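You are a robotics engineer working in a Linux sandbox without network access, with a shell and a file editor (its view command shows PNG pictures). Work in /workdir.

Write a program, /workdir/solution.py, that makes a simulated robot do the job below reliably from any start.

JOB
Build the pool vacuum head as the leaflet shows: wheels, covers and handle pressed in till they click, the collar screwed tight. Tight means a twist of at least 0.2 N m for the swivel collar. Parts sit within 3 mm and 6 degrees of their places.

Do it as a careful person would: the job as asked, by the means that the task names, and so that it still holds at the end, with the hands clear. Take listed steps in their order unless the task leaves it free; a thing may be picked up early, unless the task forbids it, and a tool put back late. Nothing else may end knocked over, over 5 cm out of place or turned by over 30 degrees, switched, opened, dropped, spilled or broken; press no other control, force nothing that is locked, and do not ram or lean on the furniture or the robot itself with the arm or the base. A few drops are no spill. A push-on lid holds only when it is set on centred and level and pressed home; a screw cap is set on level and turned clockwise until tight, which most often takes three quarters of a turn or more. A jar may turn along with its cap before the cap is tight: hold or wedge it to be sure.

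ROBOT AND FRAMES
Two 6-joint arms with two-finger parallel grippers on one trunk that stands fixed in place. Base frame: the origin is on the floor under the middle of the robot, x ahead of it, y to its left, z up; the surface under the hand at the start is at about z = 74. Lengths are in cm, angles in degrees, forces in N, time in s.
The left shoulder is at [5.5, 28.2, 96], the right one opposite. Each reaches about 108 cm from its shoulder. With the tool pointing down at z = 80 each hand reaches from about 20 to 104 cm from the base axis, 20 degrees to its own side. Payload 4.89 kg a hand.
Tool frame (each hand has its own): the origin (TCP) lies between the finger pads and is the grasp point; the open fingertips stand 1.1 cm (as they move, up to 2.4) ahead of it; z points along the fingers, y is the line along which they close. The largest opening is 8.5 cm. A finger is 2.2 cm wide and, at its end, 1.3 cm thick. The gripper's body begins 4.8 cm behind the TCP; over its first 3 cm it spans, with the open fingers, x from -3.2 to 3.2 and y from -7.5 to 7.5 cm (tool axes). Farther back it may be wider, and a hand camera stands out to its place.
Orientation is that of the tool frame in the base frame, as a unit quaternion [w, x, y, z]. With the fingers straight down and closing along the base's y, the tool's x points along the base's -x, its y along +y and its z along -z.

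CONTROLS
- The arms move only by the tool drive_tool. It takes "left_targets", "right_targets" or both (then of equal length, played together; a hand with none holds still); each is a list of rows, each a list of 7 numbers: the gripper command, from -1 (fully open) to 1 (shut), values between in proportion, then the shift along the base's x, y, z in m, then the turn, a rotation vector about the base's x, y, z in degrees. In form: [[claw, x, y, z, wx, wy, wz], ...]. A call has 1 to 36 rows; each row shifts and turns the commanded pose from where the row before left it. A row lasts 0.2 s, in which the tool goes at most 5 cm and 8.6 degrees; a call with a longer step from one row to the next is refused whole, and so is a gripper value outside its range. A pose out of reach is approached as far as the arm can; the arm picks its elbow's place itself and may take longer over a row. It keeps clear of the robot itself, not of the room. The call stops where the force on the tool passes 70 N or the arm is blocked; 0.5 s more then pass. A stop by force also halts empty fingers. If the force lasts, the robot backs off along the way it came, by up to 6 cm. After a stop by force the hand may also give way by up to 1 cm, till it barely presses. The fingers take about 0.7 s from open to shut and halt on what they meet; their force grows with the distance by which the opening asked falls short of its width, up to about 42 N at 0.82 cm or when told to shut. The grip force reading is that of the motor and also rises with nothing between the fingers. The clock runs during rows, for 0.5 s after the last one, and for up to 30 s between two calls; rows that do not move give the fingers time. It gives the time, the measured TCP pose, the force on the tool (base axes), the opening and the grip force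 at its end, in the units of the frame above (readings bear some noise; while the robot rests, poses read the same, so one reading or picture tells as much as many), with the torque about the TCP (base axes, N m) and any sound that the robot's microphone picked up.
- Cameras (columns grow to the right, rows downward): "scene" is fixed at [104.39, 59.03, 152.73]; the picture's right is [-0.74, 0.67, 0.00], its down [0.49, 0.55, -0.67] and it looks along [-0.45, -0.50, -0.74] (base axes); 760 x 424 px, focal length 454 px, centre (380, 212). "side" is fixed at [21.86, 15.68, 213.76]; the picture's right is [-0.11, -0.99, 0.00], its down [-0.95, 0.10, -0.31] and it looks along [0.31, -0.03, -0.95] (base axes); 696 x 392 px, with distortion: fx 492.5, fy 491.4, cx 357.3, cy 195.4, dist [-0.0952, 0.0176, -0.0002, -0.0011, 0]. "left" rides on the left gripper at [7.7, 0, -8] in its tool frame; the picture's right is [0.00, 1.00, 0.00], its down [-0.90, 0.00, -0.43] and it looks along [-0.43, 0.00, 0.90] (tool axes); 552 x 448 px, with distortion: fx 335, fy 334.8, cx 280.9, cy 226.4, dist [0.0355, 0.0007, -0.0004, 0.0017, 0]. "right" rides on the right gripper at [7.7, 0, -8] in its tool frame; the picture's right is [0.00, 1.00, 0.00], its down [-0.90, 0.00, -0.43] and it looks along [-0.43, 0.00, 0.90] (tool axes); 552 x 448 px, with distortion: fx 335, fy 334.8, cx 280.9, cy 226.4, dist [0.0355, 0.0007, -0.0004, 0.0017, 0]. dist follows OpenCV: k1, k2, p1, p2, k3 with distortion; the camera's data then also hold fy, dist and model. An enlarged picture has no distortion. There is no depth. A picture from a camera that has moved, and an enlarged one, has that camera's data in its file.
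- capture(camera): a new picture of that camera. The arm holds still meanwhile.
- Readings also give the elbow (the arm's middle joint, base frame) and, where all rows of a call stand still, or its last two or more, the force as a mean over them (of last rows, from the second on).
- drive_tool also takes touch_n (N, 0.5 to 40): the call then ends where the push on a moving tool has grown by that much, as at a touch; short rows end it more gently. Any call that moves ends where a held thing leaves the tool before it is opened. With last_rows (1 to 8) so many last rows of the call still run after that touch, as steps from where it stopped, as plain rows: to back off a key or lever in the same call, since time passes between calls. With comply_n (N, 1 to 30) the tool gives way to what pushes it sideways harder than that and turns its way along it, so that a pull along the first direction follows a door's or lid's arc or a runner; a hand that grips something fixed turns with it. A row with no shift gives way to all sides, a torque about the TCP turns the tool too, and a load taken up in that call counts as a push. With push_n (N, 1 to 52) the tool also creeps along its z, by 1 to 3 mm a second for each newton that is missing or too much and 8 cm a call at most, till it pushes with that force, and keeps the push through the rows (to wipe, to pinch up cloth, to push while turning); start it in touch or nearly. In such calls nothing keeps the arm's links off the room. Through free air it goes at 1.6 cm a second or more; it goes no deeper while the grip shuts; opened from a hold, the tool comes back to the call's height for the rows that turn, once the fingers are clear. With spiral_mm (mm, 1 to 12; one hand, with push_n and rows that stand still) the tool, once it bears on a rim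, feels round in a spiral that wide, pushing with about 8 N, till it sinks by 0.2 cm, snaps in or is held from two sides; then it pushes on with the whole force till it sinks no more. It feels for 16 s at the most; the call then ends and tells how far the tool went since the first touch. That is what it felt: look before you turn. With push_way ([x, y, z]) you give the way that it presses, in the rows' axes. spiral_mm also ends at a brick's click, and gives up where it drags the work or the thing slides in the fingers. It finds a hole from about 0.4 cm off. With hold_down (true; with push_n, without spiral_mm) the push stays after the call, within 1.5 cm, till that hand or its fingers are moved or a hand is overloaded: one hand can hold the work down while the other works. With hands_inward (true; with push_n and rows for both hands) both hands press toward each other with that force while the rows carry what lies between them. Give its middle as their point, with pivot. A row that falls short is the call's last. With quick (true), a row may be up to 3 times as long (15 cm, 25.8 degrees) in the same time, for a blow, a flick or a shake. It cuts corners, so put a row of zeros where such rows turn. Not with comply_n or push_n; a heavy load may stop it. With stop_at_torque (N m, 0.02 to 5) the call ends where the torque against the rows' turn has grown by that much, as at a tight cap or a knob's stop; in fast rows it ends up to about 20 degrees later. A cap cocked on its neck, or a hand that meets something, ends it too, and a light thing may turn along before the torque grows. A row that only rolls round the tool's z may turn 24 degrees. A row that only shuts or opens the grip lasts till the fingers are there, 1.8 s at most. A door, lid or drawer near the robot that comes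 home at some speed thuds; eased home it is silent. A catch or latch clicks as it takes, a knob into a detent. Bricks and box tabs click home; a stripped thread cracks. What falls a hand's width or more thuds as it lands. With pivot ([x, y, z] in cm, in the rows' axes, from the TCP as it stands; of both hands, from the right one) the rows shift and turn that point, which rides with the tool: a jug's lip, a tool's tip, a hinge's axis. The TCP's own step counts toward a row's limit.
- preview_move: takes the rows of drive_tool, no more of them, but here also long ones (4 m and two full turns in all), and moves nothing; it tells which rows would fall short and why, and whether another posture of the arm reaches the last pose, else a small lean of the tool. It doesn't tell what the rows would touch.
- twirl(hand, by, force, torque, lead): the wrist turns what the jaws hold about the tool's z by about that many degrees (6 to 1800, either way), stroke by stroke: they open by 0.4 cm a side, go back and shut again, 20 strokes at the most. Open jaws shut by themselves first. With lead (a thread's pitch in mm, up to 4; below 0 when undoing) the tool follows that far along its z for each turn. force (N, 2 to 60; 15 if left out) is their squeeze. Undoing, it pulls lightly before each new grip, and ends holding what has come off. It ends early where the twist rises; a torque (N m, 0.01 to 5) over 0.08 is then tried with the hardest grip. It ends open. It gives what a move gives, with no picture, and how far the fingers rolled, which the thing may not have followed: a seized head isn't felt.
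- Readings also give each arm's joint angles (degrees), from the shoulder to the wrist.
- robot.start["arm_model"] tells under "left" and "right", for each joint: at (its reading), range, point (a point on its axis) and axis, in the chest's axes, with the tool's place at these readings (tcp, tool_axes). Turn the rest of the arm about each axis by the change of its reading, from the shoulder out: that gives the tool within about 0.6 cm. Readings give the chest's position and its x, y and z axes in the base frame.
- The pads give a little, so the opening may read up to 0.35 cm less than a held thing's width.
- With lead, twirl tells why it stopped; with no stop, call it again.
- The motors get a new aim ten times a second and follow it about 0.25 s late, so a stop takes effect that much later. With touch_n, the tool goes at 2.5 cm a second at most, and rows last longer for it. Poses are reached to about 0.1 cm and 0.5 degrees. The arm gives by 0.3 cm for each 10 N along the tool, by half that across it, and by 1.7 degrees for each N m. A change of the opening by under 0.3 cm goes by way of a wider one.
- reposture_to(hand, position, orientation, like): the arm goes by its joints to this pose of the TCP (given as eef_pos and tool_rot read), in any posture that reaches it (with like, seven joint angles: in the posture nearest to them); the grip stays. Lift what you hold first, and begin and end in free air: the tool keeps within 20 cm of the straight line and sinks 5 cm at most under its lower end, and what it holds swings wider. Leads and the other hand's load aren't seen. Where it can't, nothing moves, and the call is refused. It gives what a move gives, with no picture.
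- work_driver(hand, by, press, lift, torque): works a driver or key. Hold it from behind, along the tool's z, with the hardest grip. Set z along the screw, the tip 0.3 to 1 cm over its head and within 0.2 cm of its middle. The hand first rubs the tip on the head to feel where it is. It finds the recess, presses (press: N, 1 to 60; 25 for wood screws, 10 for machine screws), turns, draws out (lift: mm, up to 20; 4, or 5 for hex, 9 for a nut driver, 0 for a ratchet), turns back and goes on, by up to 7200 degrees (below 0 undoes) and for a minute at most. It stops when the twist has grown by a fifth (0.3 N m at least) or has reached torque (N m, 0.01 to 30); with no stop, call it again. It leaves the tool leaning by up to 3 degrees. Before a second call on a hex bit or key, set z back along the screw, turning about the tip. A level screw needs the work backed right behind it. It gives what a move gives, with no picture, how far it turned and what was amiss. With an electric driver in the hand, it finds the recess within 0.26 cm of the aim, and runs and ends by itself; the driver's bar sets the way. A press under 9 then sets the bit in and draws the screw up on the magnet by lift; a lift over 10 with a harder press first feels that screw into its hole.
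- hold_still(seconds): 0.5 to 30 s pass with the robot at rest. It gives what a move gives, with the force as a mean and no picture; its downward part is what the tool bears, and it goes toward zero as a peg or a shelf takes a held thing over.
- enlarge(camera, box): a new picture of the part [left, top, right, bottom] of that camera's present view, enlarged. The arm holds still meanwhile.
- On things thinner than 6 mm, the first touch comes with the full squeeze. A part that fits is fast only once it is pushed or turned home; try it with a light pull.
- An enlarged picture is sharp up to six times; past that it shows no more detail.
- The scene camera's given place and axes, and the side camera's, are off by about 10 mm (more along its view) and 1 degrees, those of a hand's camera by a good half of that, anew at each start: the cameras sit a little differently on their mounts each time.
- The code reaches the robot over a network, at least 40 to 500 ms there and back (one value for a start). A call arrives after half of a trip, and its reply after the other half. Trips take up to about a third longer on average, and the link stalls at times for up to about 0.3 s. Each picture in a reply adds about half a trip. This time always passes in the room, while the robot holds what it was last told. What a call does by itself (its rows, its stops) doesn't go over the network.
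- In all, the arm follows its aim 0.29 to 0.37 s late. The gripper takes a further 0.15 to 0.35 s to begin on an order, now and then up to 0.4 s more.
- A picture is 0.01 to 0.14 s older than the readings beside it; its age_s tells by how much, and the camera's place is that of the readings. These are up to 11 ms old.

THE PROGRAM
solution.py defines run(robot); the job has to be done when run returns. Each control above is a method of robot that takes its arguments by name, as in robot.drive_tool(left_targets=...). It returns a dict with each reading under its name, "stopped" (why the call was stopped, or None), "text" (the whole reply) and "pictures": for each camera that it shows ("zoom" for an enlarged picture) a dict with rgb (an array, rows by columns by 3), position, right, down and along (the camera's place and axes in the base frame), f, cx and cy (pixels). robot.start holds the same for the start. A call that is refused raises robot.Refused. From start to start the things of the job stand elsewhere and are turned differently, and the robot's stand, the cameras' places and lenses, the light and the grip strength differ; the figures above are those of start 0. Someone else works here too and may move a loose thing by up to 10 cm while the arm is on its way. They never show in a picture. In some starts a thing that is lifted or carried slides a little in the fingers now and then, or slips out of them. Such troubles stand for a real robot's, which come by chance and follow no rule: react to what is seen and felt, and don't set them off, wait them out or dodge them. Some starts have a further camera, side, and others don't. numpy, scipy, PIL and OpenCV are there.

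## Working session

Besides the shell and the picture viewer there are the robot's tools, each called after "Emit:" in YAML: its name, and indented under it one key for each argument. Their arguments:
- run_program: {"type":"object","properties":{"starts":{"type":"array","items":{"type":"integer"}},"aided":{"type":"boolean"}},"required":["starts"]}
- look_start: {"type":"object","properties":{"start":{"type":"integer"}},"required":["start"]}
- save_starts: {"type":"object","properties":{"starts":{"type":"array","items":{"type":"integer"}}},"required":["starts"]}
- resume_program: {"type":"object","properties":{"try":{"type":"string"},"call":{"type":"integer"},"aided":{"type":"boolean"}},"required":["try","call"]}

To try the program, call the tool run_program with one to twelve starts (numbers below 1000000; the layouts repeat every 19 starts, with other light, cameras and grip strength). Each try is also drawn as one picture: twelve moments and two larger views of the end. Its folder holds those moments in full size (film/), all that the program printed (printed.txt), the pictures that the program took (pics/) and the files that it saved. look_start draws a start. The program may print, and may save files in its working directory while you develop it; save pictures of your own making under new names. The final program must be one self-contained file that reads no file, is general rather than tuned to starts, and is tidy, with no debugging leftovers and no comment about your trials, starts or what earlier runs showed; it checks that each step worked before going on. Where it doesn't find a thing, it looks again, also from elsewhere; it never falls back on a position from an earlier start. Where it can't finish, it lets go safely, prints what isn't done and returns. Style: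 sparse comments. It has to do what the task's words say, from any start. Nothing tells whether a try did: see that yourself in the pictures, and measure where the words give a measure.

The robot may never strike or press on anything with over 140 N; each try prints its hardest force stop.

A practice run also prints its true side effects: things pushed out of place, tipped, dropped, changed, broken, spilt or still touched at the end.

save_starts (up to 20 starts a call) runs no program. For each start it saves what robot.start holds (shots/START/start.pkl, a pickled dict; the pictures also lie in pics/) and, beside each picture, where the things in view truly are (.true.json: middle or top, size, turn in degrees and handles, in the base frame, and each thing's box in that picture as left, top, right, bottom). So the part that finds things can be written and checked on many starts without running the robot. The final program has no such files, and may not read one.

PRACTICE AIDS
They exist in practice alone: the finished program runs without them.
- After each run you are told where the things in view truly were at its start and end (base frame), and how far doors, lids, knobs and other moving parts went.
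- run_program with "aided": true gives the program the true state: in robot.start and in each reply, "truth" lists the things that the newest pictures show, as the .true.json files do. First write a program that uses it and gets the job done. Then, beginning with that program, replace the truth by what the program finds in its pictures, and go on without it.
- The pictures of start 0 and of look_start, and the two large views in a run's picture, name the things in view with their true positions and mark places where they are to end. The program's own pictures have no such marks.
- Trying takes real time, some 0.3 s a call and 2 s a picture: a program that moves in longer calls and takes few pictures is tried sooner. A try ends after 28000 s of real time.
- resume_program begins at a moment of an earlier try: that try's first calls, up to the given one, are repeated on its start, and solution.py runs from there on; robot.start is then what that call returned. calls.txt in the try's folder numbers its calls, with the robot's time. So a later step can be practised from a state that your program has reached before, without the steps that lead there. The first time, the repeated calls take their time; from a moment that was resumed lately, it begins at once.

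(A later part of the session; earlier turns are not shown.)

```bash
cd /workdir; cat src/c_vision.py src/d_arm.py
```

```text
# ---------------------------------------------------------------- vision

class View:
    """A picture without distortion; mount is the camera's offset from its stated place."""

    def __init__(self, picture, mount, blockers=()):
        rgb = picture['rgb']
        self.f, self.centre = picture['f'], np.array([picture['cx'], picture['cy']])
        if picture.get('dist') is not None:
            lens = np.array([[self.f, 0, picture['cx']], [0, picture.get('fy', self.f), picture['cy']], [0, 0, 1]])
            plain = lens.copy()
            plain[1, 1] = self.f
            maps = cv2.initUndistortRectifyMap(lens, np.array(picture['dist'], float), None, plain,
                                               rgb.shape[1::-1], cv2.CV_32FC1)
            rgb = cv2.remap(rgb, *maps, cv2.INTER_LINEAR, borderMode=cv2.BORDER_REPLICATE)
        self.smooth = cv2.GaussianBlur(rgb.astype(np.float32), (0, 0), 0.8)
        self.size = np.array(rgb.shape[1::-1])
        u, _, vt = np.linalg.svd(np.stack([picture[k] for k in ('right', 'down', 'along')], 1))
        self.stated = pose(picture['position'], u @ vt)
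        self.mount = mount
        self.blockers = list(blockers)
        self.update()

    def update(self):
        self.T = self.stated @ self.mount
        self.back, self.eye = inverse(self.T), self.T[:3, 3]
        self.blocked = self.silhouette(apply(T, skin) for shape, T in self.blockers for skin in shape.skins)
        self.blocked[:6], self.blocked[-6:], self.blocked[:, :6], self.blocked[:, -6:] = 1, 1, 1, 1

    def silhouette(self, bodies):
        """A mask of the convex bodies, each given by points."""
        mask = np.zeros(self.size[::-1], np.uint8)
        for points in bodies:
            pixels, depth = self.project(points)
            if (depth > 2).any():
                cv2.fillConvexPoly(mask, cv2.convexHull(pixels[depth > 2].round().astype(np.int32)), 1)
        return mask

    def colours(self):
        """Masks of the colours, judged against the green of the table."""
        light = np.log(self.smooth + 8)
        green = light[..., 1] - (light[..., 0] + light[..., 2]) / 2
        sample = self.smooth[(green > 0.08) & (np.abs(light[..., 2] - light[..., 0]) < 0.3)][::7]
        table = np.median(sample, 0) + 8 if len(sample) else np.array([130.0, 150, 130])
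        cool = (self.smooth[..., 2] + 8) * table[0] / table[2] - (self.smooth[..., 0] + 8)
        blue, wood = cool > 30, (cool < -20) & (cool < -0.25 * self.smooth[..., 0])
        grey = (green < 0.55 * np.log(table[1] / np.sqrt(table[0] * table[2]))) & ~blue & ~wood
        return {'blue': blue, 'wood': wood, 'grey': grey, 'table': ~(grey | blue | wood),
                'white': grey & (self.smooth[..., 1] > table[1]), 'dark': self.smooth[..., 1] < 0.6 * table[1]}

    def edge_distances(self):
        """For each of eight directions of the normal, each pixel's distance to such an edge."""
        dx, dy = (cv2.Sobel(self.smooth, cv2.CV_32F, k, 1 - k) for k in (1, 0))
        edges = cv2.Canny(dx.astype(np.int16), dy.astype(np.int16), 20, 36, L2gradient=True) > 0
        twice = np.arctan2(2 * (dx * dy).sum(2), (dx * dx - dy * dy).sum(2))
        chosen = [edges & (np.cos(twice - k * np.pi / 4) > 0.75) for k in range(8)]
        distances = [cv2.distanceTransform(np.uint8(~mask), cv2.DIST_L2, 3) for mask in chosen]
        return np.uint8(np.minimum(distances, 255).round())

    def project(self, points):
        q = apply(self.back, points)
        depth = np.maximum(q[..., 2], 1e-3)
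        return self.f * q[..., :2] / depth[..., None] + self.centre, depth

    def rays(self, pixels):
        flat = (pixels - self.centre) / self.f
        return np.concatenate([flat, np.ones_like(flat[..., :1])], -1) @ self.T[:3, :3].T

    def cells(self, points):
        """Row and column of each point; those outside the picture fall on its blocked border."""
        pixels = np.clip(self.project(points)[0] + 0.5, 0, self.size - 1).astype(int)
        return pixels[..., 1], pixels[..., 0]

    def sees(self, points, others=()):
        seen = self.blocked[self.cells(points)] == 0
        for shape, T in others:
            if seen.any():
                back = inverse(T)
                seen[seen] = ~shape.hides(apply(back, points[seen]), apply(back, self.eye))
        return seen

    def outline(self, shape, T, others=()):
        """Visible edge points of a shape: own coordinates, pixels, normals in the picture, cm per pixel."""
        edges = shape.outline(apply(inverse(T), self.eye))
        edges = edges[self.sees(apply(T, edges[:, :3]), others)]
        pixels, depth = self.project(apply(T, edges[:, :3]))
        ahead, _ = self.project(apply(T, edges[:, :3] + 0.01 * edges[:, 3:]))
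        return edges[:, :3], pixels, unit(ahead - pixels)[:, ::-1] * [1, -1], depth / self.f

    def sample(self, image, pixels):
        pixels = pixels.astype(np.float32)
        return cv2.remap(image, pixels[..., 0], pixels[..., 1], cv2.INTER_LINEAR, borderMode=cv2.BORDER_REPLICATE)

    def nearest_edges(self, pixels, normals, reach):
        """For each pixel, the offset along its normal to the likeliest edge, and that edge's clearness."""
        count = int(min(np.ceil(reach.max()), 60)) + 2
        steps = np.arange(-count, count + 1.0)
        across = pixels[:, None] + steps[:, None] * normals[:, None]
        along = 1.5 * normals[:, None, ::-1] * [1, -1]
        lanes = [self.sample(self.smooth, across + k * along) for k in (-1, 0, 1)]
        slope = np.linalg.norm(np.gradient(sum(lanes) / 3, axis=1), axis=2)
        askew = np.linalg.norm(lanes[2] - lanes[0], axis=2) / 3
        peak = (slope[:, 1:-1] >= slope[:, :-2]) & (slope[:, 1:-1] > slope[:, 2:])
        clear = np.clip(slope - 1.5 * askew - 1.0, 0, None)[:, 1:-1]
        clear = peak * clear / (clear + 4)
        best = np.argmax(clear * np.exp(-(steps[1:-1] / reach[:, None]) ** 2), 1)
        rows = np.arange(len(pixels))
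        a, b, c = (slope[rows, best + k] for k in range(3))
        offset = steps[best + 1] + np.clip(0.5 * (a - c) / np.minimum(a - 2 * b + c, -1e-6), -0.5, 0.5)
        return offset, clear[rows, best] * (np.abs(offset) < 1.5 * reach)

    def match(self, shape, T, reach, others=()):
        """Edge points of the shape, each with the normal of the sight plane through its edge in the picture."""
        points, pixels, normals, scale = self.outline(shape, T, others)
        if not len(points):
            return points, points, scale, scale
        offset, clear = self.nearest_edges(pixels, normals, np.maximum(reach / scale, 1.5))
        found = pixels + offset[:, None] * normals
        planes = unit(np.cross(self.rays(found), self.rays(found + normals[:, ::-1] * [1, -1])))
        return points, planes, clear, scale


def edge_weights(miss, clear, scale, reach):
    spread = np.maximum(0.35 * reach, 0.7 * scale)
    return clear / (1 + (miss / spread) ** 2) ** 2 / (0.08 ** 2 + scale ** 2)


def stiffness(shift, tilt, R=np.eye(3)):
    """Weights that hold a pose within the given spreads along and about the axes R."""
    weights = np.zeros((6, 6))
    weights[:3, :3] = R @ np.diag(np.ones(3) / np.square(shift)) @ R.T
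    weights[3:, 3:] = R @ np.diag(np.ones(3) / np.radians(tilt) ** 2) @ R.T
    return weights


FREE = stiffness(2, 30)
LEVEL = stiffness((5, 5, 0.005), (0.02, 0.02, 60))
SETTLED = stiffness((1, 1, 0.08), 30)


def fit(shape, T, views, reaches, held=LEVEL, others=()):
    """Moves the pose till the shape's edges lie on the edges in the views."""
    start, spin = T, np.r_[0, 0, 0, T[:3, :3] @ shape.axis]
    held = held + 1e8 * np.outer(spin, spin)
    for reach in reaches:
        matches = [(view.eye, *view.match(shape, T, reach, others)) for view in views]
        for _ in range(4):
            drift = np.r_[T[:3, 3] - start[:3, 3], cv2.Rodrigues(T[:3, :3] @ start[:3, :3].T)[0].ravel()]
            H, g = held.copy(), held @ drift
            for eye, points, planes, clear, scale in matches:
                arms = points @ T[:3, :3].T
                miss = ((arms + T[:3, 3] - eye) * planes).sum(1)
                J = np.hstack([planes, np.cross(arms, planes)])
                JW = J.T * edge_weights(miss, clear, scale, reach)
                H, g = H + JW @ J, g + JW @ miss
            T = twisted(T, -np.linalg.solve(H, g))
    return T


def search(shape, poses, shifts, views, others=(), slack=0.4):
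    """Tries each pose at each shift against the edges in the views; the best first, as (score, pose)."""
    found = []
    for T in poses:
        total, count = np.zeros(len(shifts)), 10
        for view in views:
            outline = view.outline(shape, T, others)
            points, _, normals, scale = (rows[::len(rows) // int(15 * shape.radius + 20) + 1] for rows in outline)
            way = np.rint(np.arctan2(normals[:, 1], normals[:, 0]) * 8 / np.pi).astype(int) % 8
            rows, columns = view.cells(apply(T, points) + shifts[:, None])
            miss = view.edge_distances[way, rows, columns] * scale
            total += np.maximum(1 - (miss / np.hypot(slack, 1.5 * scale)) ** 2, 0).sum(1)
            count += len(points)
        found.append((total.max() / count, shifted(T, shifts[total.argmax()])))
    return sorted(found, key=lambda item: -item[0])


def agreement(shape, T, views, others=()):
    """How well the shape's visible edges show in the views, from 0 to 1."""
    total, count = 0.0, 20
    for view in views:
        points, planes, clear, scale = view.match(shape, T, 0.08, others)
        miss = ((apply(T, points) - view.eye) * planes).sum(1)
        total += (np.minimum(1.5 * clear, 1) * np.exp(-0.5 * (miss / np.maximum(0.06, scale)) ** 2)).sum()
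        count += len(points)
    return total / count


def calibrate(shape, poses, views):
    """From a level shape's pose as each view shows it: its true pose, and the camera's mount."""
    mount, T = views[0].mount, pose(poses[0][:3, 3], turn(EZ, yaw_of(poses[0])))
    prior = np.zeros((12, 12))
    prior[:6, :6], prior[6:, 6:] = stiffness(5, (0.02, 0.02, 60)), stiffness(1, 1)
    for reach in (None, 0.2, 0.12, 0.08):
        matches = []
        for view, seen_at in zip(views, poses):
            points, planes, clear, scale = view.match(shape, T if reach else seen_at, reach or 0.1)
            matches.append((view, points, planes @ view.T[:3, :3], clear, scale))
        for _ in range(4):
            drift = np.r_[np.zeros(6), mount[:3, 3], cv2.Rodrigues(mount[:3, :3])[0].ravel()]
            H, g = prior.copy(), prior @ drift
            for view, points, planes, clear, scale in matches:
                camera, R = view.stated @ mount, view.stated[:3, :3]
                planes = planes @ camera[:3, :3].T
                arms = points @ T[:3, :3].T
                sights = arms + T[:3, 3] - camera[:3, 3]
                miss = (sights * planes).sum(1)
                J = np.hstack([planes, np.cross(arms, planes), -planes @ R, -np.cross(sights, planes) @ R])
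                JW = J.T * edge_weights(miss, clear, scale, reach or 10)
                H, g = H + JW @ J, g + JW @ miss
            step = -np.linalg.solve(H, g)
            T = twisted(T, step[:6])
            mount[:] = twisted(mount, step[6:])
        for view in views:
            view.update()
    return T


def ground_plan(views, colour, grid, masks=None):
    """For each point of the grid, the share of the views seeing it that show the colour there."""
    shown, seen = np.zeros((2, *grid.shape[:2]), np.float32)
    for view, mask in zip(views, masks or [view.blocked for view in views]):
        cells = view.cells(grid)
        visible = mask[cells] == 0
        seen += visible
        shown += visible & view.colours[colour][cells]
    return shown / (seen + 0.3)


def level_grid(centre, span, step):
    points = centre + lattice((span, span, 0), step)
    return points.reshape(int(np.sqrt(len(points))), -1, 3)


def sweep(views, marks, centre, span, yaws, step=1.0):
    """The level pose near centre whose marks (colour, weight, points) best show their colours, with its score."""
    reach = int(span / step)
    rim = int(max(np.linalg.norm(points[:, :2], axis=1).max() for _, _, points in marks) / step) + 1
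    scores = np.zeros((len(yaws), 2 * reach + 1, 2 * reach + 1), np.float32)
    for colour, weight, points in marks:
        for z in np.unique(points[:, 2]):
            grid = level_grid(centre + z * EZ, (reach + rim) * step, step)
            plan = weight / len(points) * ground_plan(views, colour, grid)
            for score, yaw in zip(scores, yaws):
                for i, j, _ in np.rint(points[points[:, 2] == z] @ turn(EZ, yaw).T / step).astype(int) + rim:
                    score += plan[i:i + 2 * reach + 1, j:j + 2 * reach + 1]
    k, i, j = np.unravel_index(scores.argmax(), scores.shape)
    return pose(centre + step * np.array([i - reach, j - reach, 0]), turn(EZ, yaws[k])), scores.max()


# ---------------------------------------------------------------- arms

DOWN = np.diag([-1.0, 1, -1])
CAMERA_AT, CAMERA_AXIS = np.array([7.7, 0, -8]), unit(np.array([-0.43, 0, 0.9]))
ARM_OFFSET, WRIST_LINK, WRIST_BACK = 13.4, 10.0, 24.2
LONGEST, SHORTEST, MOST_ROLL, WIDEST = 80.9, 18.0, 170, 8.5

Posture = namedtuple('Posture', 'spare roll wound joints')


def fingertip(gap):
    return 2.42 - 0.0315 * max(gap - 2, 0) ** 2


def gripper(gap):
    """Fingers, knuckles, body and camera in the tool frame."""
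    tip, solids = fingertip(gap), []
    for s in (-1, 1):
        solids += [Solid((1.1, 0.675, 1.9), (0, s * (gap / 2 + 0.675), tip - 1.9)),
                   Solid((1.8, 1.5, 1.2), (0, s * (gap / 2 + 1.7), tip - 4.7))]
    return Shape(solids + [Solid((2.0, 1.6, 3.0), (0, s * 5.9, -6.6)) for s in (-1, 1)] + [
        Solid((3.2, 4.3, 3.0), (0, 0, -7.8)), Solid((4.5, 5.0), (0, 0, -15.0)),
        Solid((1.5, 2.0, 2.3), (-4.0, 0, -10.2)), Solid((3.7, 2.2, 2.5), (6.7, 0, -9.7))], step=3)


TWIRLING = Shape([Solid((7.8, 2), (*BOSS, 8)), Solid((11, 3.5), (*BOSS, 12)), Solid((7, 12), (*BOSS, 26))], step=2)
GRIPPERS = {quarter: gripper(quarter / 4) for quarter in range(35)}


def gripper_at(gap):
    return GRIPPERS[int(np.clip(round(4 * gap), 0, 34))]


def facing(yaw, pitch=0, roll=0):
    """A tool orientation; a positive pitch turns the fingers toward the camera's side."""
    return turn(EZ, yaw) @ turn(EY, pitch) @ turn(EX, roll) @ DOWN


def lean_and_yaw(T):
    lean = aligning(-EZ, T[:3, 2])
    return turn_vector(lean), yaw_of(lean.T @ T[:3, :3] @ DOWN)


def looking_at(target, distance, R):
    return pose(target - R @ (CAMERA_AT + distance * CAMERA_AXIS), R)


class Trouble(Exception):
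    """A step did not go as planned."""


class Rig:
    """The robot and its newest readings."""

    def __init__(self, robot):
        self.robot, self.reading, self.mover = robot, robot.start, None

    def call(self, control, **arguments):
        try:
            reply = getattr(self.robot, control)(**arguments)
        except self.robot.Refused as refusal:
            raise Trouble(f'{control} was refused: {refusal}') from refusal
        if 'left_eef_pos' in reply:
            self.reading = reply
        return reply


class Hand:
    def __init__(self, rig, side):
        self.rig, self.side = rig, side
        self.sign = 1 if side == 'left' else -1
        self.base = np.array(rig.reading['chest position']) + rig.reading['arm_model'][side]['point'][0]
        self.mount = np.eye(4)
        self.opening = WIDEST
        self.aim = self.T
        self.heard = ''
        self.part, self.width = None, 0

    def read(self, name):
        return self.rig.reading[f'{self.side}_{name}']

    @property
    def T(self):
        w, *v = self.read('tool_rot')
        return pose(self.read('eef_pos'), Rotation.from_quat([*v, w]).as_matrix())

    @property
    def gap(self):
        return self.read('finger_gap')

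    @property
    def holds(self):
        return self.part is not None and self.width - 0.7 < self.gap < self.width + 0.4

    def solve(self, T):
        """For tool poses: the reach to spare, the last joint's roll, the wound-up yaw, points on wrist and forearm."""
        z = T[..., :3, 2]
        wrist = T[..., :3, 3] - WRIST_BACK * z - self.base
        far = np.maximum(np.hypot(wrist[..., 0], wrist[..., 1]), ARM_OFFSET)
        heading = np.arctan2(wrist[..., 1], wrist[..., 0]) + self.sign * np.arcsin(ARM_OFFSET / far)
        left = np.stack([-np.sin(heading), np.cos(heading), 0 * heading], -1)
        link = unit(np.cross(z, left))
        knee = wrist - WRIST_LINK * link
        end = knee + self.sign * ARM_OFFSET * left
        span = np.linalg.norm(end, axis=-1)
        roll = np.degrees(np.arctan2((link * T[..., :3, 1]).sum(-1), -(link * T[..., :3, 0]).sum(-1)))
        spare = np.where((span > SHORTEST) & (np.abs(roll) < MOST_ROLL), LONGEST - span, -np.inf)
        joints = np.stack([wrist, knee, (knee + end) / 2, end, 0.85 * end + 2 * EZ], -2) + self.base
        return Posture(spare, roll, np.degrees(heading) - roll, joints)

    def between(self, A, B, step):
        """Poses on the straight way from A to B, turning the way that the wrist has room for."""
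        (lean_a, yaw_a), (lean_b, yaw_b) = lean_and_yaw(A), lean_and_yaw(B)
        spin = yaw_b - yaw_a
        spin += 360 * round((self.solve(B).wound - self.solve(A).wound - spin) / 360)
        count = int(np.ceil(max(apart(A, B) / step, np.hypot(spin, np.linalg.norm(lean_b - lean_a)) / 8, 1)))
        return [pose(A[:3, 3] + t * (B[:3, 3] - A[:3, 3]),
                     turn(lean_a + t * (lean_b - lean_a), 1) @ facing(yaw_a + t * spin))
                for t in np.arange(1, count + 1) / count]

    def take_over(self):
        """While the other arm moves, this one's aim is reset to where it stands."""
        if self.rig.mover is not self:
            self.rig.mover, self.aim = self, self.T

    def drive(self, rows, **options):
        claw = 1 - 2 * self.opening / WIDEST
        rows = [[float(value) for value in (claw, *row)] for row in rows]
        reply = self.rig.call('drive_tool', **{f'{self.side}_targets': rows}, **options)
        self.heard += str(reply.get('heard') or '')
        return reply['stopped']

    def follow(self, poses, **options):
        """Drives through the poses; returns why it stopped short, if it did."""
        self.take_over()
        for first in range(0, len(poses), 36):
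            path = [self.aim] + poses[first:first + 36]
            stopped = self.drive([np.r_[(B[:3, 3] - A[:3, 3]) / 100, turn_vector(B[:3, :3] @ A[:3, :3].T)]
                                  for A, B in zip(path, path[1:])], **options)
            if stopped:
                self.settle(min(path, key=lambda T: apart(T, self.T)), unit(path[-1][:3, 3] - path[0][:3, 3]))
                return stopped
            self.settle(path[-1])
        return None

    def settle(self, goal, stopped_along=np.zeros(3)):
        """Each move lands a little off by chance, so only part of the miss is taken as lasting."""
        miss = self.T[:3, 3] - goal[:3, 3]
        askew = turn_vector(self.T[:3, :3] @ goal[:3, :3].T)
        if np.linalg.norm(miss) > 1.5 or np.linalg.norm(askew) > 3:
            self.aim = self.T
        else:
            short = (miss @ stopped_along) * stopped_along
            self.aim = turned(shifted(goal, short + 0.35 * (miss - short)), turn(askew, 0.35))

    def go(self, T, step=4.5, **options):
        self.take_over()
        return self.follow(self.between(self.aim, T, step), **options)

    def grip(self, opening):
        self.take_over()
        self.opening = float(np.clip(opening, 0, WIDEST))
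        self.drive([np.zeros(6)])

    def twirl(self, **options):
        reply = self.rig.call('twirl', hand=self.side, **options)
        self.rig.mover, self.aim, self.opening = self, self.T, min(self.gap, WIDEST)
        self.heard += str(reply.get('heard') or '')
        DEBUG('  twirl', reply['stopped'], reply['fingers rolled'], self.heard, self.T[:3, 3], self.gap)
        return reply['stopped'], reply['fingers rolled']

    def view(self, picture=None):
        picture = picture or self.rig.call('capture', camera=self.side)['pictures'][self.side]
        return View(picture, self.mount, [(gripper_at(self.gap), self.T)])

    def within_reach(self, T):
        """The pose, drawn toward the arm's base as far as need be."""
        while -np.inf < (spare := self.solve(T).spare) < 0.1 and np.linalg.norm((self.base - T[:3, 3])[:2]) > 40:
            T = shifted(T, (0.2 - spare) * unit((self.base - T[:3, 3]) * [1, 1, 0]))
        return T

    def bearing(self, point):
        x, y, _ = point - self.base
        return np.degrees(np.arctan2(y, x))
```

```bash
cd /workdir; cat src/e_scene.py src/f_plan.py
```

```text
# ---------------------------------------------------------------- what lies on the table

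class Part:
    def __init__(self, kind, T):
        self.kind, self.T = kind, T


def footprint(shape, T):
    return cv2.convexHull(apply(T, shape.skin)[:, :2].astype(np.float32))


def clearest(views, point, count):
    """The nearest views that have the surroundings of the point in sight."""
    around = point + lattice((2, 2, 0), 2)
    open_views = [view for view in views if view.sees(around).mean() > 0.75]
    return sorted(open_views, key=lambda view: np.linalg.norm(view.eye - point))[:count]


def likeness(shape, T, views, others):
    """How well edges and colour bear out a part: grey within its outline, and little grey just outside."""
    inside, outside = [], []
    for view in views:
        mask = view.silhouette(apply(T, skin) for skin in shape.skins)
        rim = cv2.dilate(mask, np.ones((13, 13))) > cv2.dilate(mask, np.ones((5, 5)))
        inside.append(view.colours['grey'][mask > view.blocked])
        outside.append(view.colours['grey'][rim > view.blocked])
    inside, outside = (np.r_[np.concatenate(flags), 0].mean() for flags in (inside, outside))
    return agreement(shape, T, views, others) * min(2.5 * inside, 1) * (1 - 0.7 * outside)


class Scene:
    def __init__(self):
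        self.plate = None
        self.top = None
        self.fixtures = []
        self.loose = []
        self.fitted = []
        self.leads = []

    @property
    def table(self):
        return self.plate[2, 3] - PLATE_HEIGHT

    def on_plate(self):
        return [(part.kind.shape, self.plate @ part.T) for part in self.fitted]

    def parts_near(self, point, reach, but=None):
        things = self.on_plate() + [(part.kind.shape, part.T) for part in self.loose if part is not but]
        return [(shape, T) for shape, T in things if np.linalg.norm(T[:3, 3] - point) < reach + shape.radius]

    def missing(self):
        known = [part.kind for part in self.loose + self.fitted]
        return [kind for kind in KINDS if known.count(kind) < len(kind.seats)]

    def open_seats(self, kind):
        return [seat for seat in kind.seats if not any(p.kind is kind and apart(p.T, seat) < 1 for p in self.fitted)]

    def lose(self, part):
        self.loose.remove(part)
        self.leads.append(part.T[:3, 3])

    def review(self, view):
        """Forgets the loose parts whose places the view shows to be bare."""
        for part in self.loose[:]:
            sight = view.eye - part.T[:3, 3]
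            points = apply(part.T, part.kind.shape.skin)
            if np.linalg.norm(sight) < 50 and angle_between(sight, EZ) < 55 and view.sees(points).mean() > 0.8:
                if view.colours['grey'][view.silhouette([points]) > view.blocked].mean() < 0.15:
                    DEBUG('gone', part.kind.name, part.T[:3, 3])
                    self.lose(part)

    def obstacles(self, but=None, beside=()):
        """Points on everything that stands on the table, each with the room to leave round it."""
        things = [(PLATE, self.plate, 0)] + [(shape, T, 0) for shape, T in self.on_plate()] + [*self.fixtures, *beside]
        things += [(part.kind.shape, part.T, 0.3) for part in self.loose if part is not but]
        return np.vstack([np.c_[apply(T, shape.skin), np.full(len(shape.skin), pad)] for shape, T, pad in things])

    def from_edge(self, point):
        return cv2.pointPolygonTest(self.top, (float(point[0]), float(point[1])), True)

    def plate_in(self, view, span, depth=0.0, either_way=False, hiding=()):
        """The plate's pose as one view shows it, sought up to span aside and depth along the line of sight."""
        T, hiding = self.plate, list(hiding)
        if span:
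            T, _ = sweep([view], PLATE_MARKS, T[:3, 3], span, yaw_of(T) + 2 * np.arange(-span, span + 1), 0.5)
        else:
            hiding += self.on_plate()
        sight = unit(view.eye - T[:3, 3])
        shifts = np.vstack([lattice((1.2, 1.2, 0), 0.3) + k * sight for k in lattice((depth, 0, 0), 0.8)[:, 0]])
        poses = [turned(T, turn(EZ, a + b)) for a in (0, 180)[:1 + either_way] for b in (-2, 0, 2)]
        held = stiffness((2, 2, depth + 0.03), (0.3 * depth + 0.02, 0.3 * depth + 0.02, 10))
        fits = [fit(PLATE, T, [view], (0.4, 0.2, 0.12), held, hiding)
                for _, T in search(PLATE, poses, shifts, [view], hiding)[:2]]
        return max(((agreement(PLATE, T, [view], hiding), T) for T in fits), key=lambda item: item[0])

    def find_fixtures(self, views):
        centre = self.plate[:3, 3] - PLATE_HEIGHT * EZ
        self.fixtures = []
        for shape, marks, yaws, pad in ((LEAFLET, LEAFLET_MARKS, range(-60, 61, 4), 2.0),
                                        (HOLDER, HOLDER_MARKS, range(0, 180, 5), 0.1)):
            T, score = sweep(views, marks, centre, 60, yaws)
            DEBUG('fixture', T[:3, 3], yaw_of(T), score)
            if score > 0.4:
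                self.fixtures.append((shape, fit(shape, T, clearest(views, T[:3, 3], 5), (1, 0.5, 0.25)), pad))
        grid = level_grid(centre, 90, 1)
        green = np.uint8(cv2.GaussianBlur(ground_plan(views, 'table', grid), (0, 0), 0.7) > 0.5)
        _, labels, sizes, _ = cv2.connectedComponentsWithStats(cv2.dilate(green, np.ones((5, 5))))
        largest = labels == 1 + sizes[1:, cv2.CC_STAT_AREA].argmax()
        self.top = cv2.convexHull(grid[largest & (green > 0)][:, :2].astype(np.float32))

    def grey_plan(self, views, grid):
        """Where on the grid something grey or white stands."""
        corners = np.c_[self.top[:, 0], np.full(len(self.top), self.table)]
        border = np.vstack([line(a, b, 2)[:, :3] for a, b in zip(corners, np.roll(corners, 1, 0))])
        leaflet = [apply(T, shape.skin) for shape, T, _ in self.fixtures if shape is LEAFLET]
        masks = [cv2.dilate(view.blocked | view.silhouette(leaflet) | 1 - view.silhouette([border]), np.ones((11, 11)))
                 for view in views]
        share = np.maximum(*(ground_plan(views, 'grey', grid + z * EZ, masks) for z in (1.75, 3.1)))
        plan = np.uint8(cv2.GaussianBlur(share, (0, 0), 0.8) > 0.45)
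        cv2.drawContours(plan, cv2.findContours(plan, cv2.RETR_EXTERNAL, cv2.CHAIN_APPROX_NONE)[0], -1, 1, -1)
        return plan

    def recognise(self, places, kinds, views, fallen):
        """The likeliest part at one of the places, with its score; a fallen one may lie any way and higher up."""
        seed = places.mean(0)
        views, others = clearest(views, seed + 1.5 * EZ, 4), self.parts_near(seed, 6)
        shifts = np.vstack([places - seed + z * EZ for z in ((0, 0.7, 1.4, 2.0) if fallen else (0,))])
        guesses = []
        for kind in kinds:
            for headings in kind.headings if fallen or kind is WHEEL else kind.headings[:1]:
                poses = [shifted(T, seed) for T in headings]
                guesses += [(score, kind, T) for score, T in search(kind.shape, poses, shifts, views[:3], others)[:2]]
        found = [(0, None)]
        for _, kind, T in sorted(guesses, key=lambda guess: -guess[0])[:8 if fallen else 5]:
            fits = [(1.0, fit(kind.shape, T, views, (0.4, 0.25, 0.15), LEVEL, others))]
            if (fallen or kind is WHEEL) and len(views) > 1:
                fits.append((0.9, fit(kind.shape, fits[0][1], views, (0.5, 0.3, 0.2, 0.12), FREE, others)))
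            found += [(trust * likeness(kind.shape, T, views, others), Part(kind, T)) for trust, T in fits]
        DEBUG('seed', seed[:2], len(views), [(round(s, 2), p.kind.name) for s, p in sorted(found[1:], key=lambda i: -i[0])])
        return max(found, key=lambda item: item[0])

    def find_parts(self, views, centre, span, fallen):
        """Adds the missing parts that the views show; returns the places of grey things not recognised."""
        step = 0.4
        grid = level_grid(np.array([*centre[:2], self.table]), span, step)
        plan = self.grey_plan(views, grid)

        def erase(shape, T):
            outline = np.rint((footprint(shape, T) - grid[0, 0, :2]) / step).astype(np.int32)[..., ::-1]
            cv2.fillConvexPoly(plan, outline, 0)
            cv2.polylines(plan, [outline], True, 0, 5)

        for thing in self.parts_near(centre, 2 * span):
            erase(*thing)
        doubts = []
        while self.missing():
            count, labels, sizes, _ = cv2.connectedComponentsWithStats(plan, connectivity=4)
            if count < 2 or sizes[1:, cv2.CC_STAT_AREA].max() * step ** 2 < 2:
                break
            blob = labels == 1 + sizes[1:, cv2.CC_STAT_AREA].argmax()
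            inner = cv2.distanceTransform(np.uint8(blob), cv2.DIST_L2, 3)
            places = grid[cv2.dilate(np.uint8(inner > min(0.7 * inner.max(), 3)), np.ones((3, 3))) > 0]
            score, part = self.recognise(places[::len(places) // 400 + 1], self.missing(), views, fallen)
            if score > 0.35 and all(apart(part.T, T) > 1.6 for _, T in self.parts_near(part.T[:3, 3], 3)):
                self.loose.append(part)
                erase(part.kind.shape, part.T)
            else:
                doubts.append(places.mean(0))
                plan[blob] = 0
        return doubts


# ---------------------------------------------------------------- planning

DEPTHS = ((1.2, 0), (0.85, 1), (0.55, 2), (0.33, 4), (0.1, 8))
MOST_LEAN, LIFT, RELEASE = 65, 8.0, 0.9

Grasps = namedtuple('Grasps', 'poses widths costs')
Plan = namedtuple('Plan', 'cost hand part grasp width target')


@functools.cache
def grasps(kind):
    """Tool poses in the part's frame at which only the pads touch it."""
    found = []
    for point, closing, width, cost in kind.grips:
        for R in turns(closing, 36):
            ahead = -R[:, 2]
            for depth, shallow in DEPTHS[:4] if kind in (WHEEL, SWIVEL, HANDLE) else DEPTHS:
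                G = pose(point + (depth - fingertip(width)) * ahead, np.c_[np.cross(closing, ahead), closing, ahead])
                found.append((G, width, cost + shallow))
    return Grasps(*map(np.array, zip(*found)))


def lean_of(T):
    return np.degrees(np.arccos(np.clip(-T[..., 2, 2], -1, 1)))


class Planner:
    """Chooses grasps and ways for one hand that keep clear of everything but the given part."""

    def __init__(self, scene, hand, part=None, beside=()):
        self.scene, self.hand, self.part = scene, hand, part
        self.obstacles = scene.obstacles(but=part, beside=beside)
        self.movable = self.obstacles[self.obstacles[:, 3] > 0.2]
        self.wound = hand.solve(hand.T).wound
        self.margin = 0.05 if hand.part else 0.24

    def costs(self, poses, most_lean=MOST_LEAN):
        """What each tool pose costs in lean, stretch and turning; infinite where it is out of reach."""
        costs, lean = np.full(poses.shape[:-2], np.inf), lean_of(poses)
        chosen = lean <= most_lean
        low, high = (self.hand.solve(poses[chosen] + np.outer([0, 0, z, 0], [0, 0, 0, 1])) for z in (0, LIFT))
        spare = np.minimum(low.spare, high.spare)
        cost = 0.4 * lean[chosen] + 0.015 * np.abs(low.wound - self.wound) + 3 * np.clip(2 - spare, 0, 2)
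        fine = (spare > 0.3) & (np.abs(low.roll) < 160) & (low.joints[..., 2].min(-1) > self.scene.table + 8)
        costs[chosen] = np.where(fine, cost, np.inf)
        return costs

    def arm_clear(self, T):
        posture = self.hand.solve(T)
        tall = self.obstacles[self.obstacles[:, 2] > posture.joints[:, 2].min() - 9]
        gaps = np.linalg.norm(tall[:, None, :3] - posture.joints, axis=2) - tall[:, 3:]
        return posture.spare > 0 and gaps.min(initial=9) > 6.5

    def crowding(self, T, width, margin=None):
        """The cost of having the fingers at T and coming from above; infinite where something is in the way."""
        shut, opened, margin = gripper_at(width), gripper_at(width + RELEASE), margin or self.margin
        if shut.lowest(T) < self.scene.table + margin + 0.1 or shut.room(T, self.obstacles) < margin:
            return np.inf
        above = [shifted(T, z * EZ) for z in (0, 1.5, 4, LIFT)]
        if any(opened.room(U, self.obstacles) < margin for U in above) or not self.arm_clear(T):
            return np.inf
        return 5 * (2 - opened.room(T, self.movable))

    def cheapest(self, poses, costs, width, limit=np.inf):
        best = limit, None
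        for k in np.argsort(costs)[:30]:
            if costs[k] >= best[0]:
                break
            cost = costs[k] + self.crowding(poses[k], width)
            if cost < best[0]:
                best = cost, k
        return best

    def placing(self, kind, G, width, goal, limit=np.inf):
        """The cheapest of a goal's poses for a part held by the grasp G: (cost, the part's pose)."""
        turned_parts = (goal.rests[:, None] @ kind.likes).reshape(-1, 4, 4)
        upright = lean_of(turned_parts @ G) <= goal.most_lean
        targets = (goal.frames[:, None] @ turned_parts[upright]).reshape(-1, 4, 4)
        extra = goal.frame_costs[:, None] + np.repeat(goal.rest_costs, len(kind.likes))[upright]
        costs = self.costs(targets @ G) + extra.ravel() + goal.lean_cost * lean_of(targets @ G)
        cost, k = self.cheapest(targets @ G, costs, width, limit)
        return cost, None if k is None else targets[k]

    def plan(self, goal, limit=np.inf):
        """The cheapest way to take the part to the goal, if there is one under the limit."""
        kind, best = self.part.kind, None
        options = grasps(kind)
        picks = self.part.T @ kind.likes @ options.poses[:, None]
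        pick_costs = self.costs(picks)
        leans = lean_of(goal.rests[:, None, None] @ kind.likes[:, None] @ options.poses).min(1)
        place_bounds = np.where(leans <= goal.most_lean, (0.4 + goal.lean_cost) * leans, np.inf)
        place_bounds = (place_bounds + goal.rest_costs[:, None]).min(0) + goal.frame_costs.min()
        bounds = options.costs + pick_costs.min(1) + place_bounds
        for g in np.argsort(bounds)[:150]:
            if bounds[g] >= limit - 2:
                break
            G, width, cost = (column[g] for column in options)
            if gripper_at(width + 0.75).distance(apply(inverse(G), kind.shape.skin)).min() < 0.25:
                continue
            pick_cost, k = self.cheapest(picks[g], pick_costs[g], width, limit - cost - place_bounds[g])
            if k is None:
                continue
            place_cost, target = self.placing(kind, G, width, goal, limit - cost - pick_cost)
            if target is not None:
                limit = cost + pick_cost + place_cost
                best = Plan(limit, self.hand, self.part, kind.likes[k] @ G, width, target @ inverse(kind.likes[k]))
        return best

    def bodies(self):
        carried = [(self.hand.part.kind.shape, self.hand.part.T)] if self.hand.part else []
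        return [(gripper_at(max(self.hand.opening, self.hand.gap)), np.eye(4))] + carried

    def above_table(self, T):
        return min(shape.lowest(T @ H) for shape, H in self.bodies()) - self.scene.table

    def free(self, T):
        room = min(shape.room(T @ H, self.obstacles) for shape, H in self.bodies())
        return room > 1.2 and self.above_table(T) > 3 and self.arm_clear(T)

    def route(self, goal):
        """Poses that raise the hand, take it over everything as low as is safe, and lower it to the goal."""
        hand = self.hand
        step = 3.5 if hand.part else 4.8
        tall = [part.T[:2, 3] for part in self.scene.loose if part.kind is HANDLE]

        def raised(T, height):
            return hand.within_reach(shifted(T, max(height - self.above_table(T), 0) * EZ))

        def joined(stops):
            return [T for A, B in zip(stops, stops[1:]) if not np.allclose(A, B) for T in hand.between(A, B, step)]

        def passes(T):
            near_tall = any(np.linalg.norm(T[:2, 3] - place) < 15 for place in tall)
            return self.free(T) and not (near_tall and self.above_table(T) < 13)

        hand.take_over()
        near_side = self.scene.plate[:3, 3] - 8 * EX
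        for hubs in ([], [pose(near_side, facing(hand.bearing(near_side)))]):
            for height in (6, 8.5, 13.5, 22, 33)[0 if hand.part else 2:]:
                stops = [raised(T, height) for T in (hand.aim, *hubs, goal)]
                if all(passes(T) for T in joined(stops)):
                    return joined([hand.aim, *stops, goal])
        raise Trouble('there is no clear way')

    def rest_on_plate(self):
        """A tool pose with the shut fingertips on this hand's end of the plate, leaning away from the middle."""
        plate, poses, costs = self.scene.plate, [], []
        end = np.sign(plate[:3, 0] @ (self.hand.base - plate[:3, 3]))
        for lean, spin in itertools.product((25, 35, 15, 45), range(0, 360, 90)):
            T = plate @ pose((end * 14.5, 0, 0), facing(0, end * lean) @ turn(EZ, spin))
            T = shifted(T, -fingertip(0) * T[:3, 2])
            poses.append(shifted(T, (plate[2, 3] + 0.5 - gripper_at(0).lowest(T)) * EZ))
            costs.append(abs(lean - 27) - 0.4 * lean)
        _, k = self.cheapest(np.array(poses), self.costs(np.array(poses)) + costs, 0)
        return None if k is None else shifted(poses[k], -0.5 * EZ)

    def viewpoints(self, target, distance):
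        """Free poses from which the camera sees the target, each from another side."""
        found = []
        for yaw in (0, -75, 75, -40, 40):
            poses = [looking_at(target, distance + extra, facing(self.hand.bearing(target) + yaw, pitch))
                     for extra in (0, 10) for pitch in (0, -15, -30)]
            found += [T for T in poses if self.above_table(T) > 13 and self.free(T)][:1]
        return found


Goal = namedtuple('Goal', 'frames frame_costs rests rest_costs most_lean lean_cost')


def seat_goal(scene, seat, most_lean):
    return Goal(scene.plate[None], np.zeros(1), seat[None], np.zeros(1), most_lean, 0.6)


def table_goal(scene, part, near, fitter):
    """Free spots on the table, best where the fitting hand reaches and the part stands upright."""
    kind, spots = part.kind, []
    obstacles = scene.obstacles(but=part)
    tree = cKDTree(obstacles[obstacles[:, 2] < scene.table + 13, :2])
    for spot in np.array([*scene.plate[:2, 3], scene.table]) + lattice((39, 54, 0), 3):
        room = min(tree.query(spot[:2])[0], scene.from_edge(spot) - 1) - kind.shape.radius
        if room > 1:
            too_far = max(np.linalg.norm((spot - fitter.base)[:2]) - 84, 0)
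            spots.append((3 * too_far + 3 * max(5 - room, 0) + 0.1 * np.linalg.norm(spot - near), spot))
    if not spots:
        raise Trouble('there is no free spot on the table')
    chosen = []
    for cost, spot in sorted(spots, key=lambda item: item[0]):
        if len(chosen) < 24 and all(np.linalg.norm(spot - other) > 5 + len(chosen) / 2 for _, other in chosen):
            chosen.append((cost, spot))
    frames = [pose(spot, R) for _, spot in chosen for R in turns(EZ, 12)]
    rests = np.array(kind.rests[::2] if kind is WHEEL else kind.rests)
    rest_costs = np.array([angle_between(rest[:3, 2], EZ) for rest in rests])
    return Goal(np.array(frames), np.repeat([cost for cost, _ in chosen], 12), rests, rest_costs, MOST_LEAN, 0)
```

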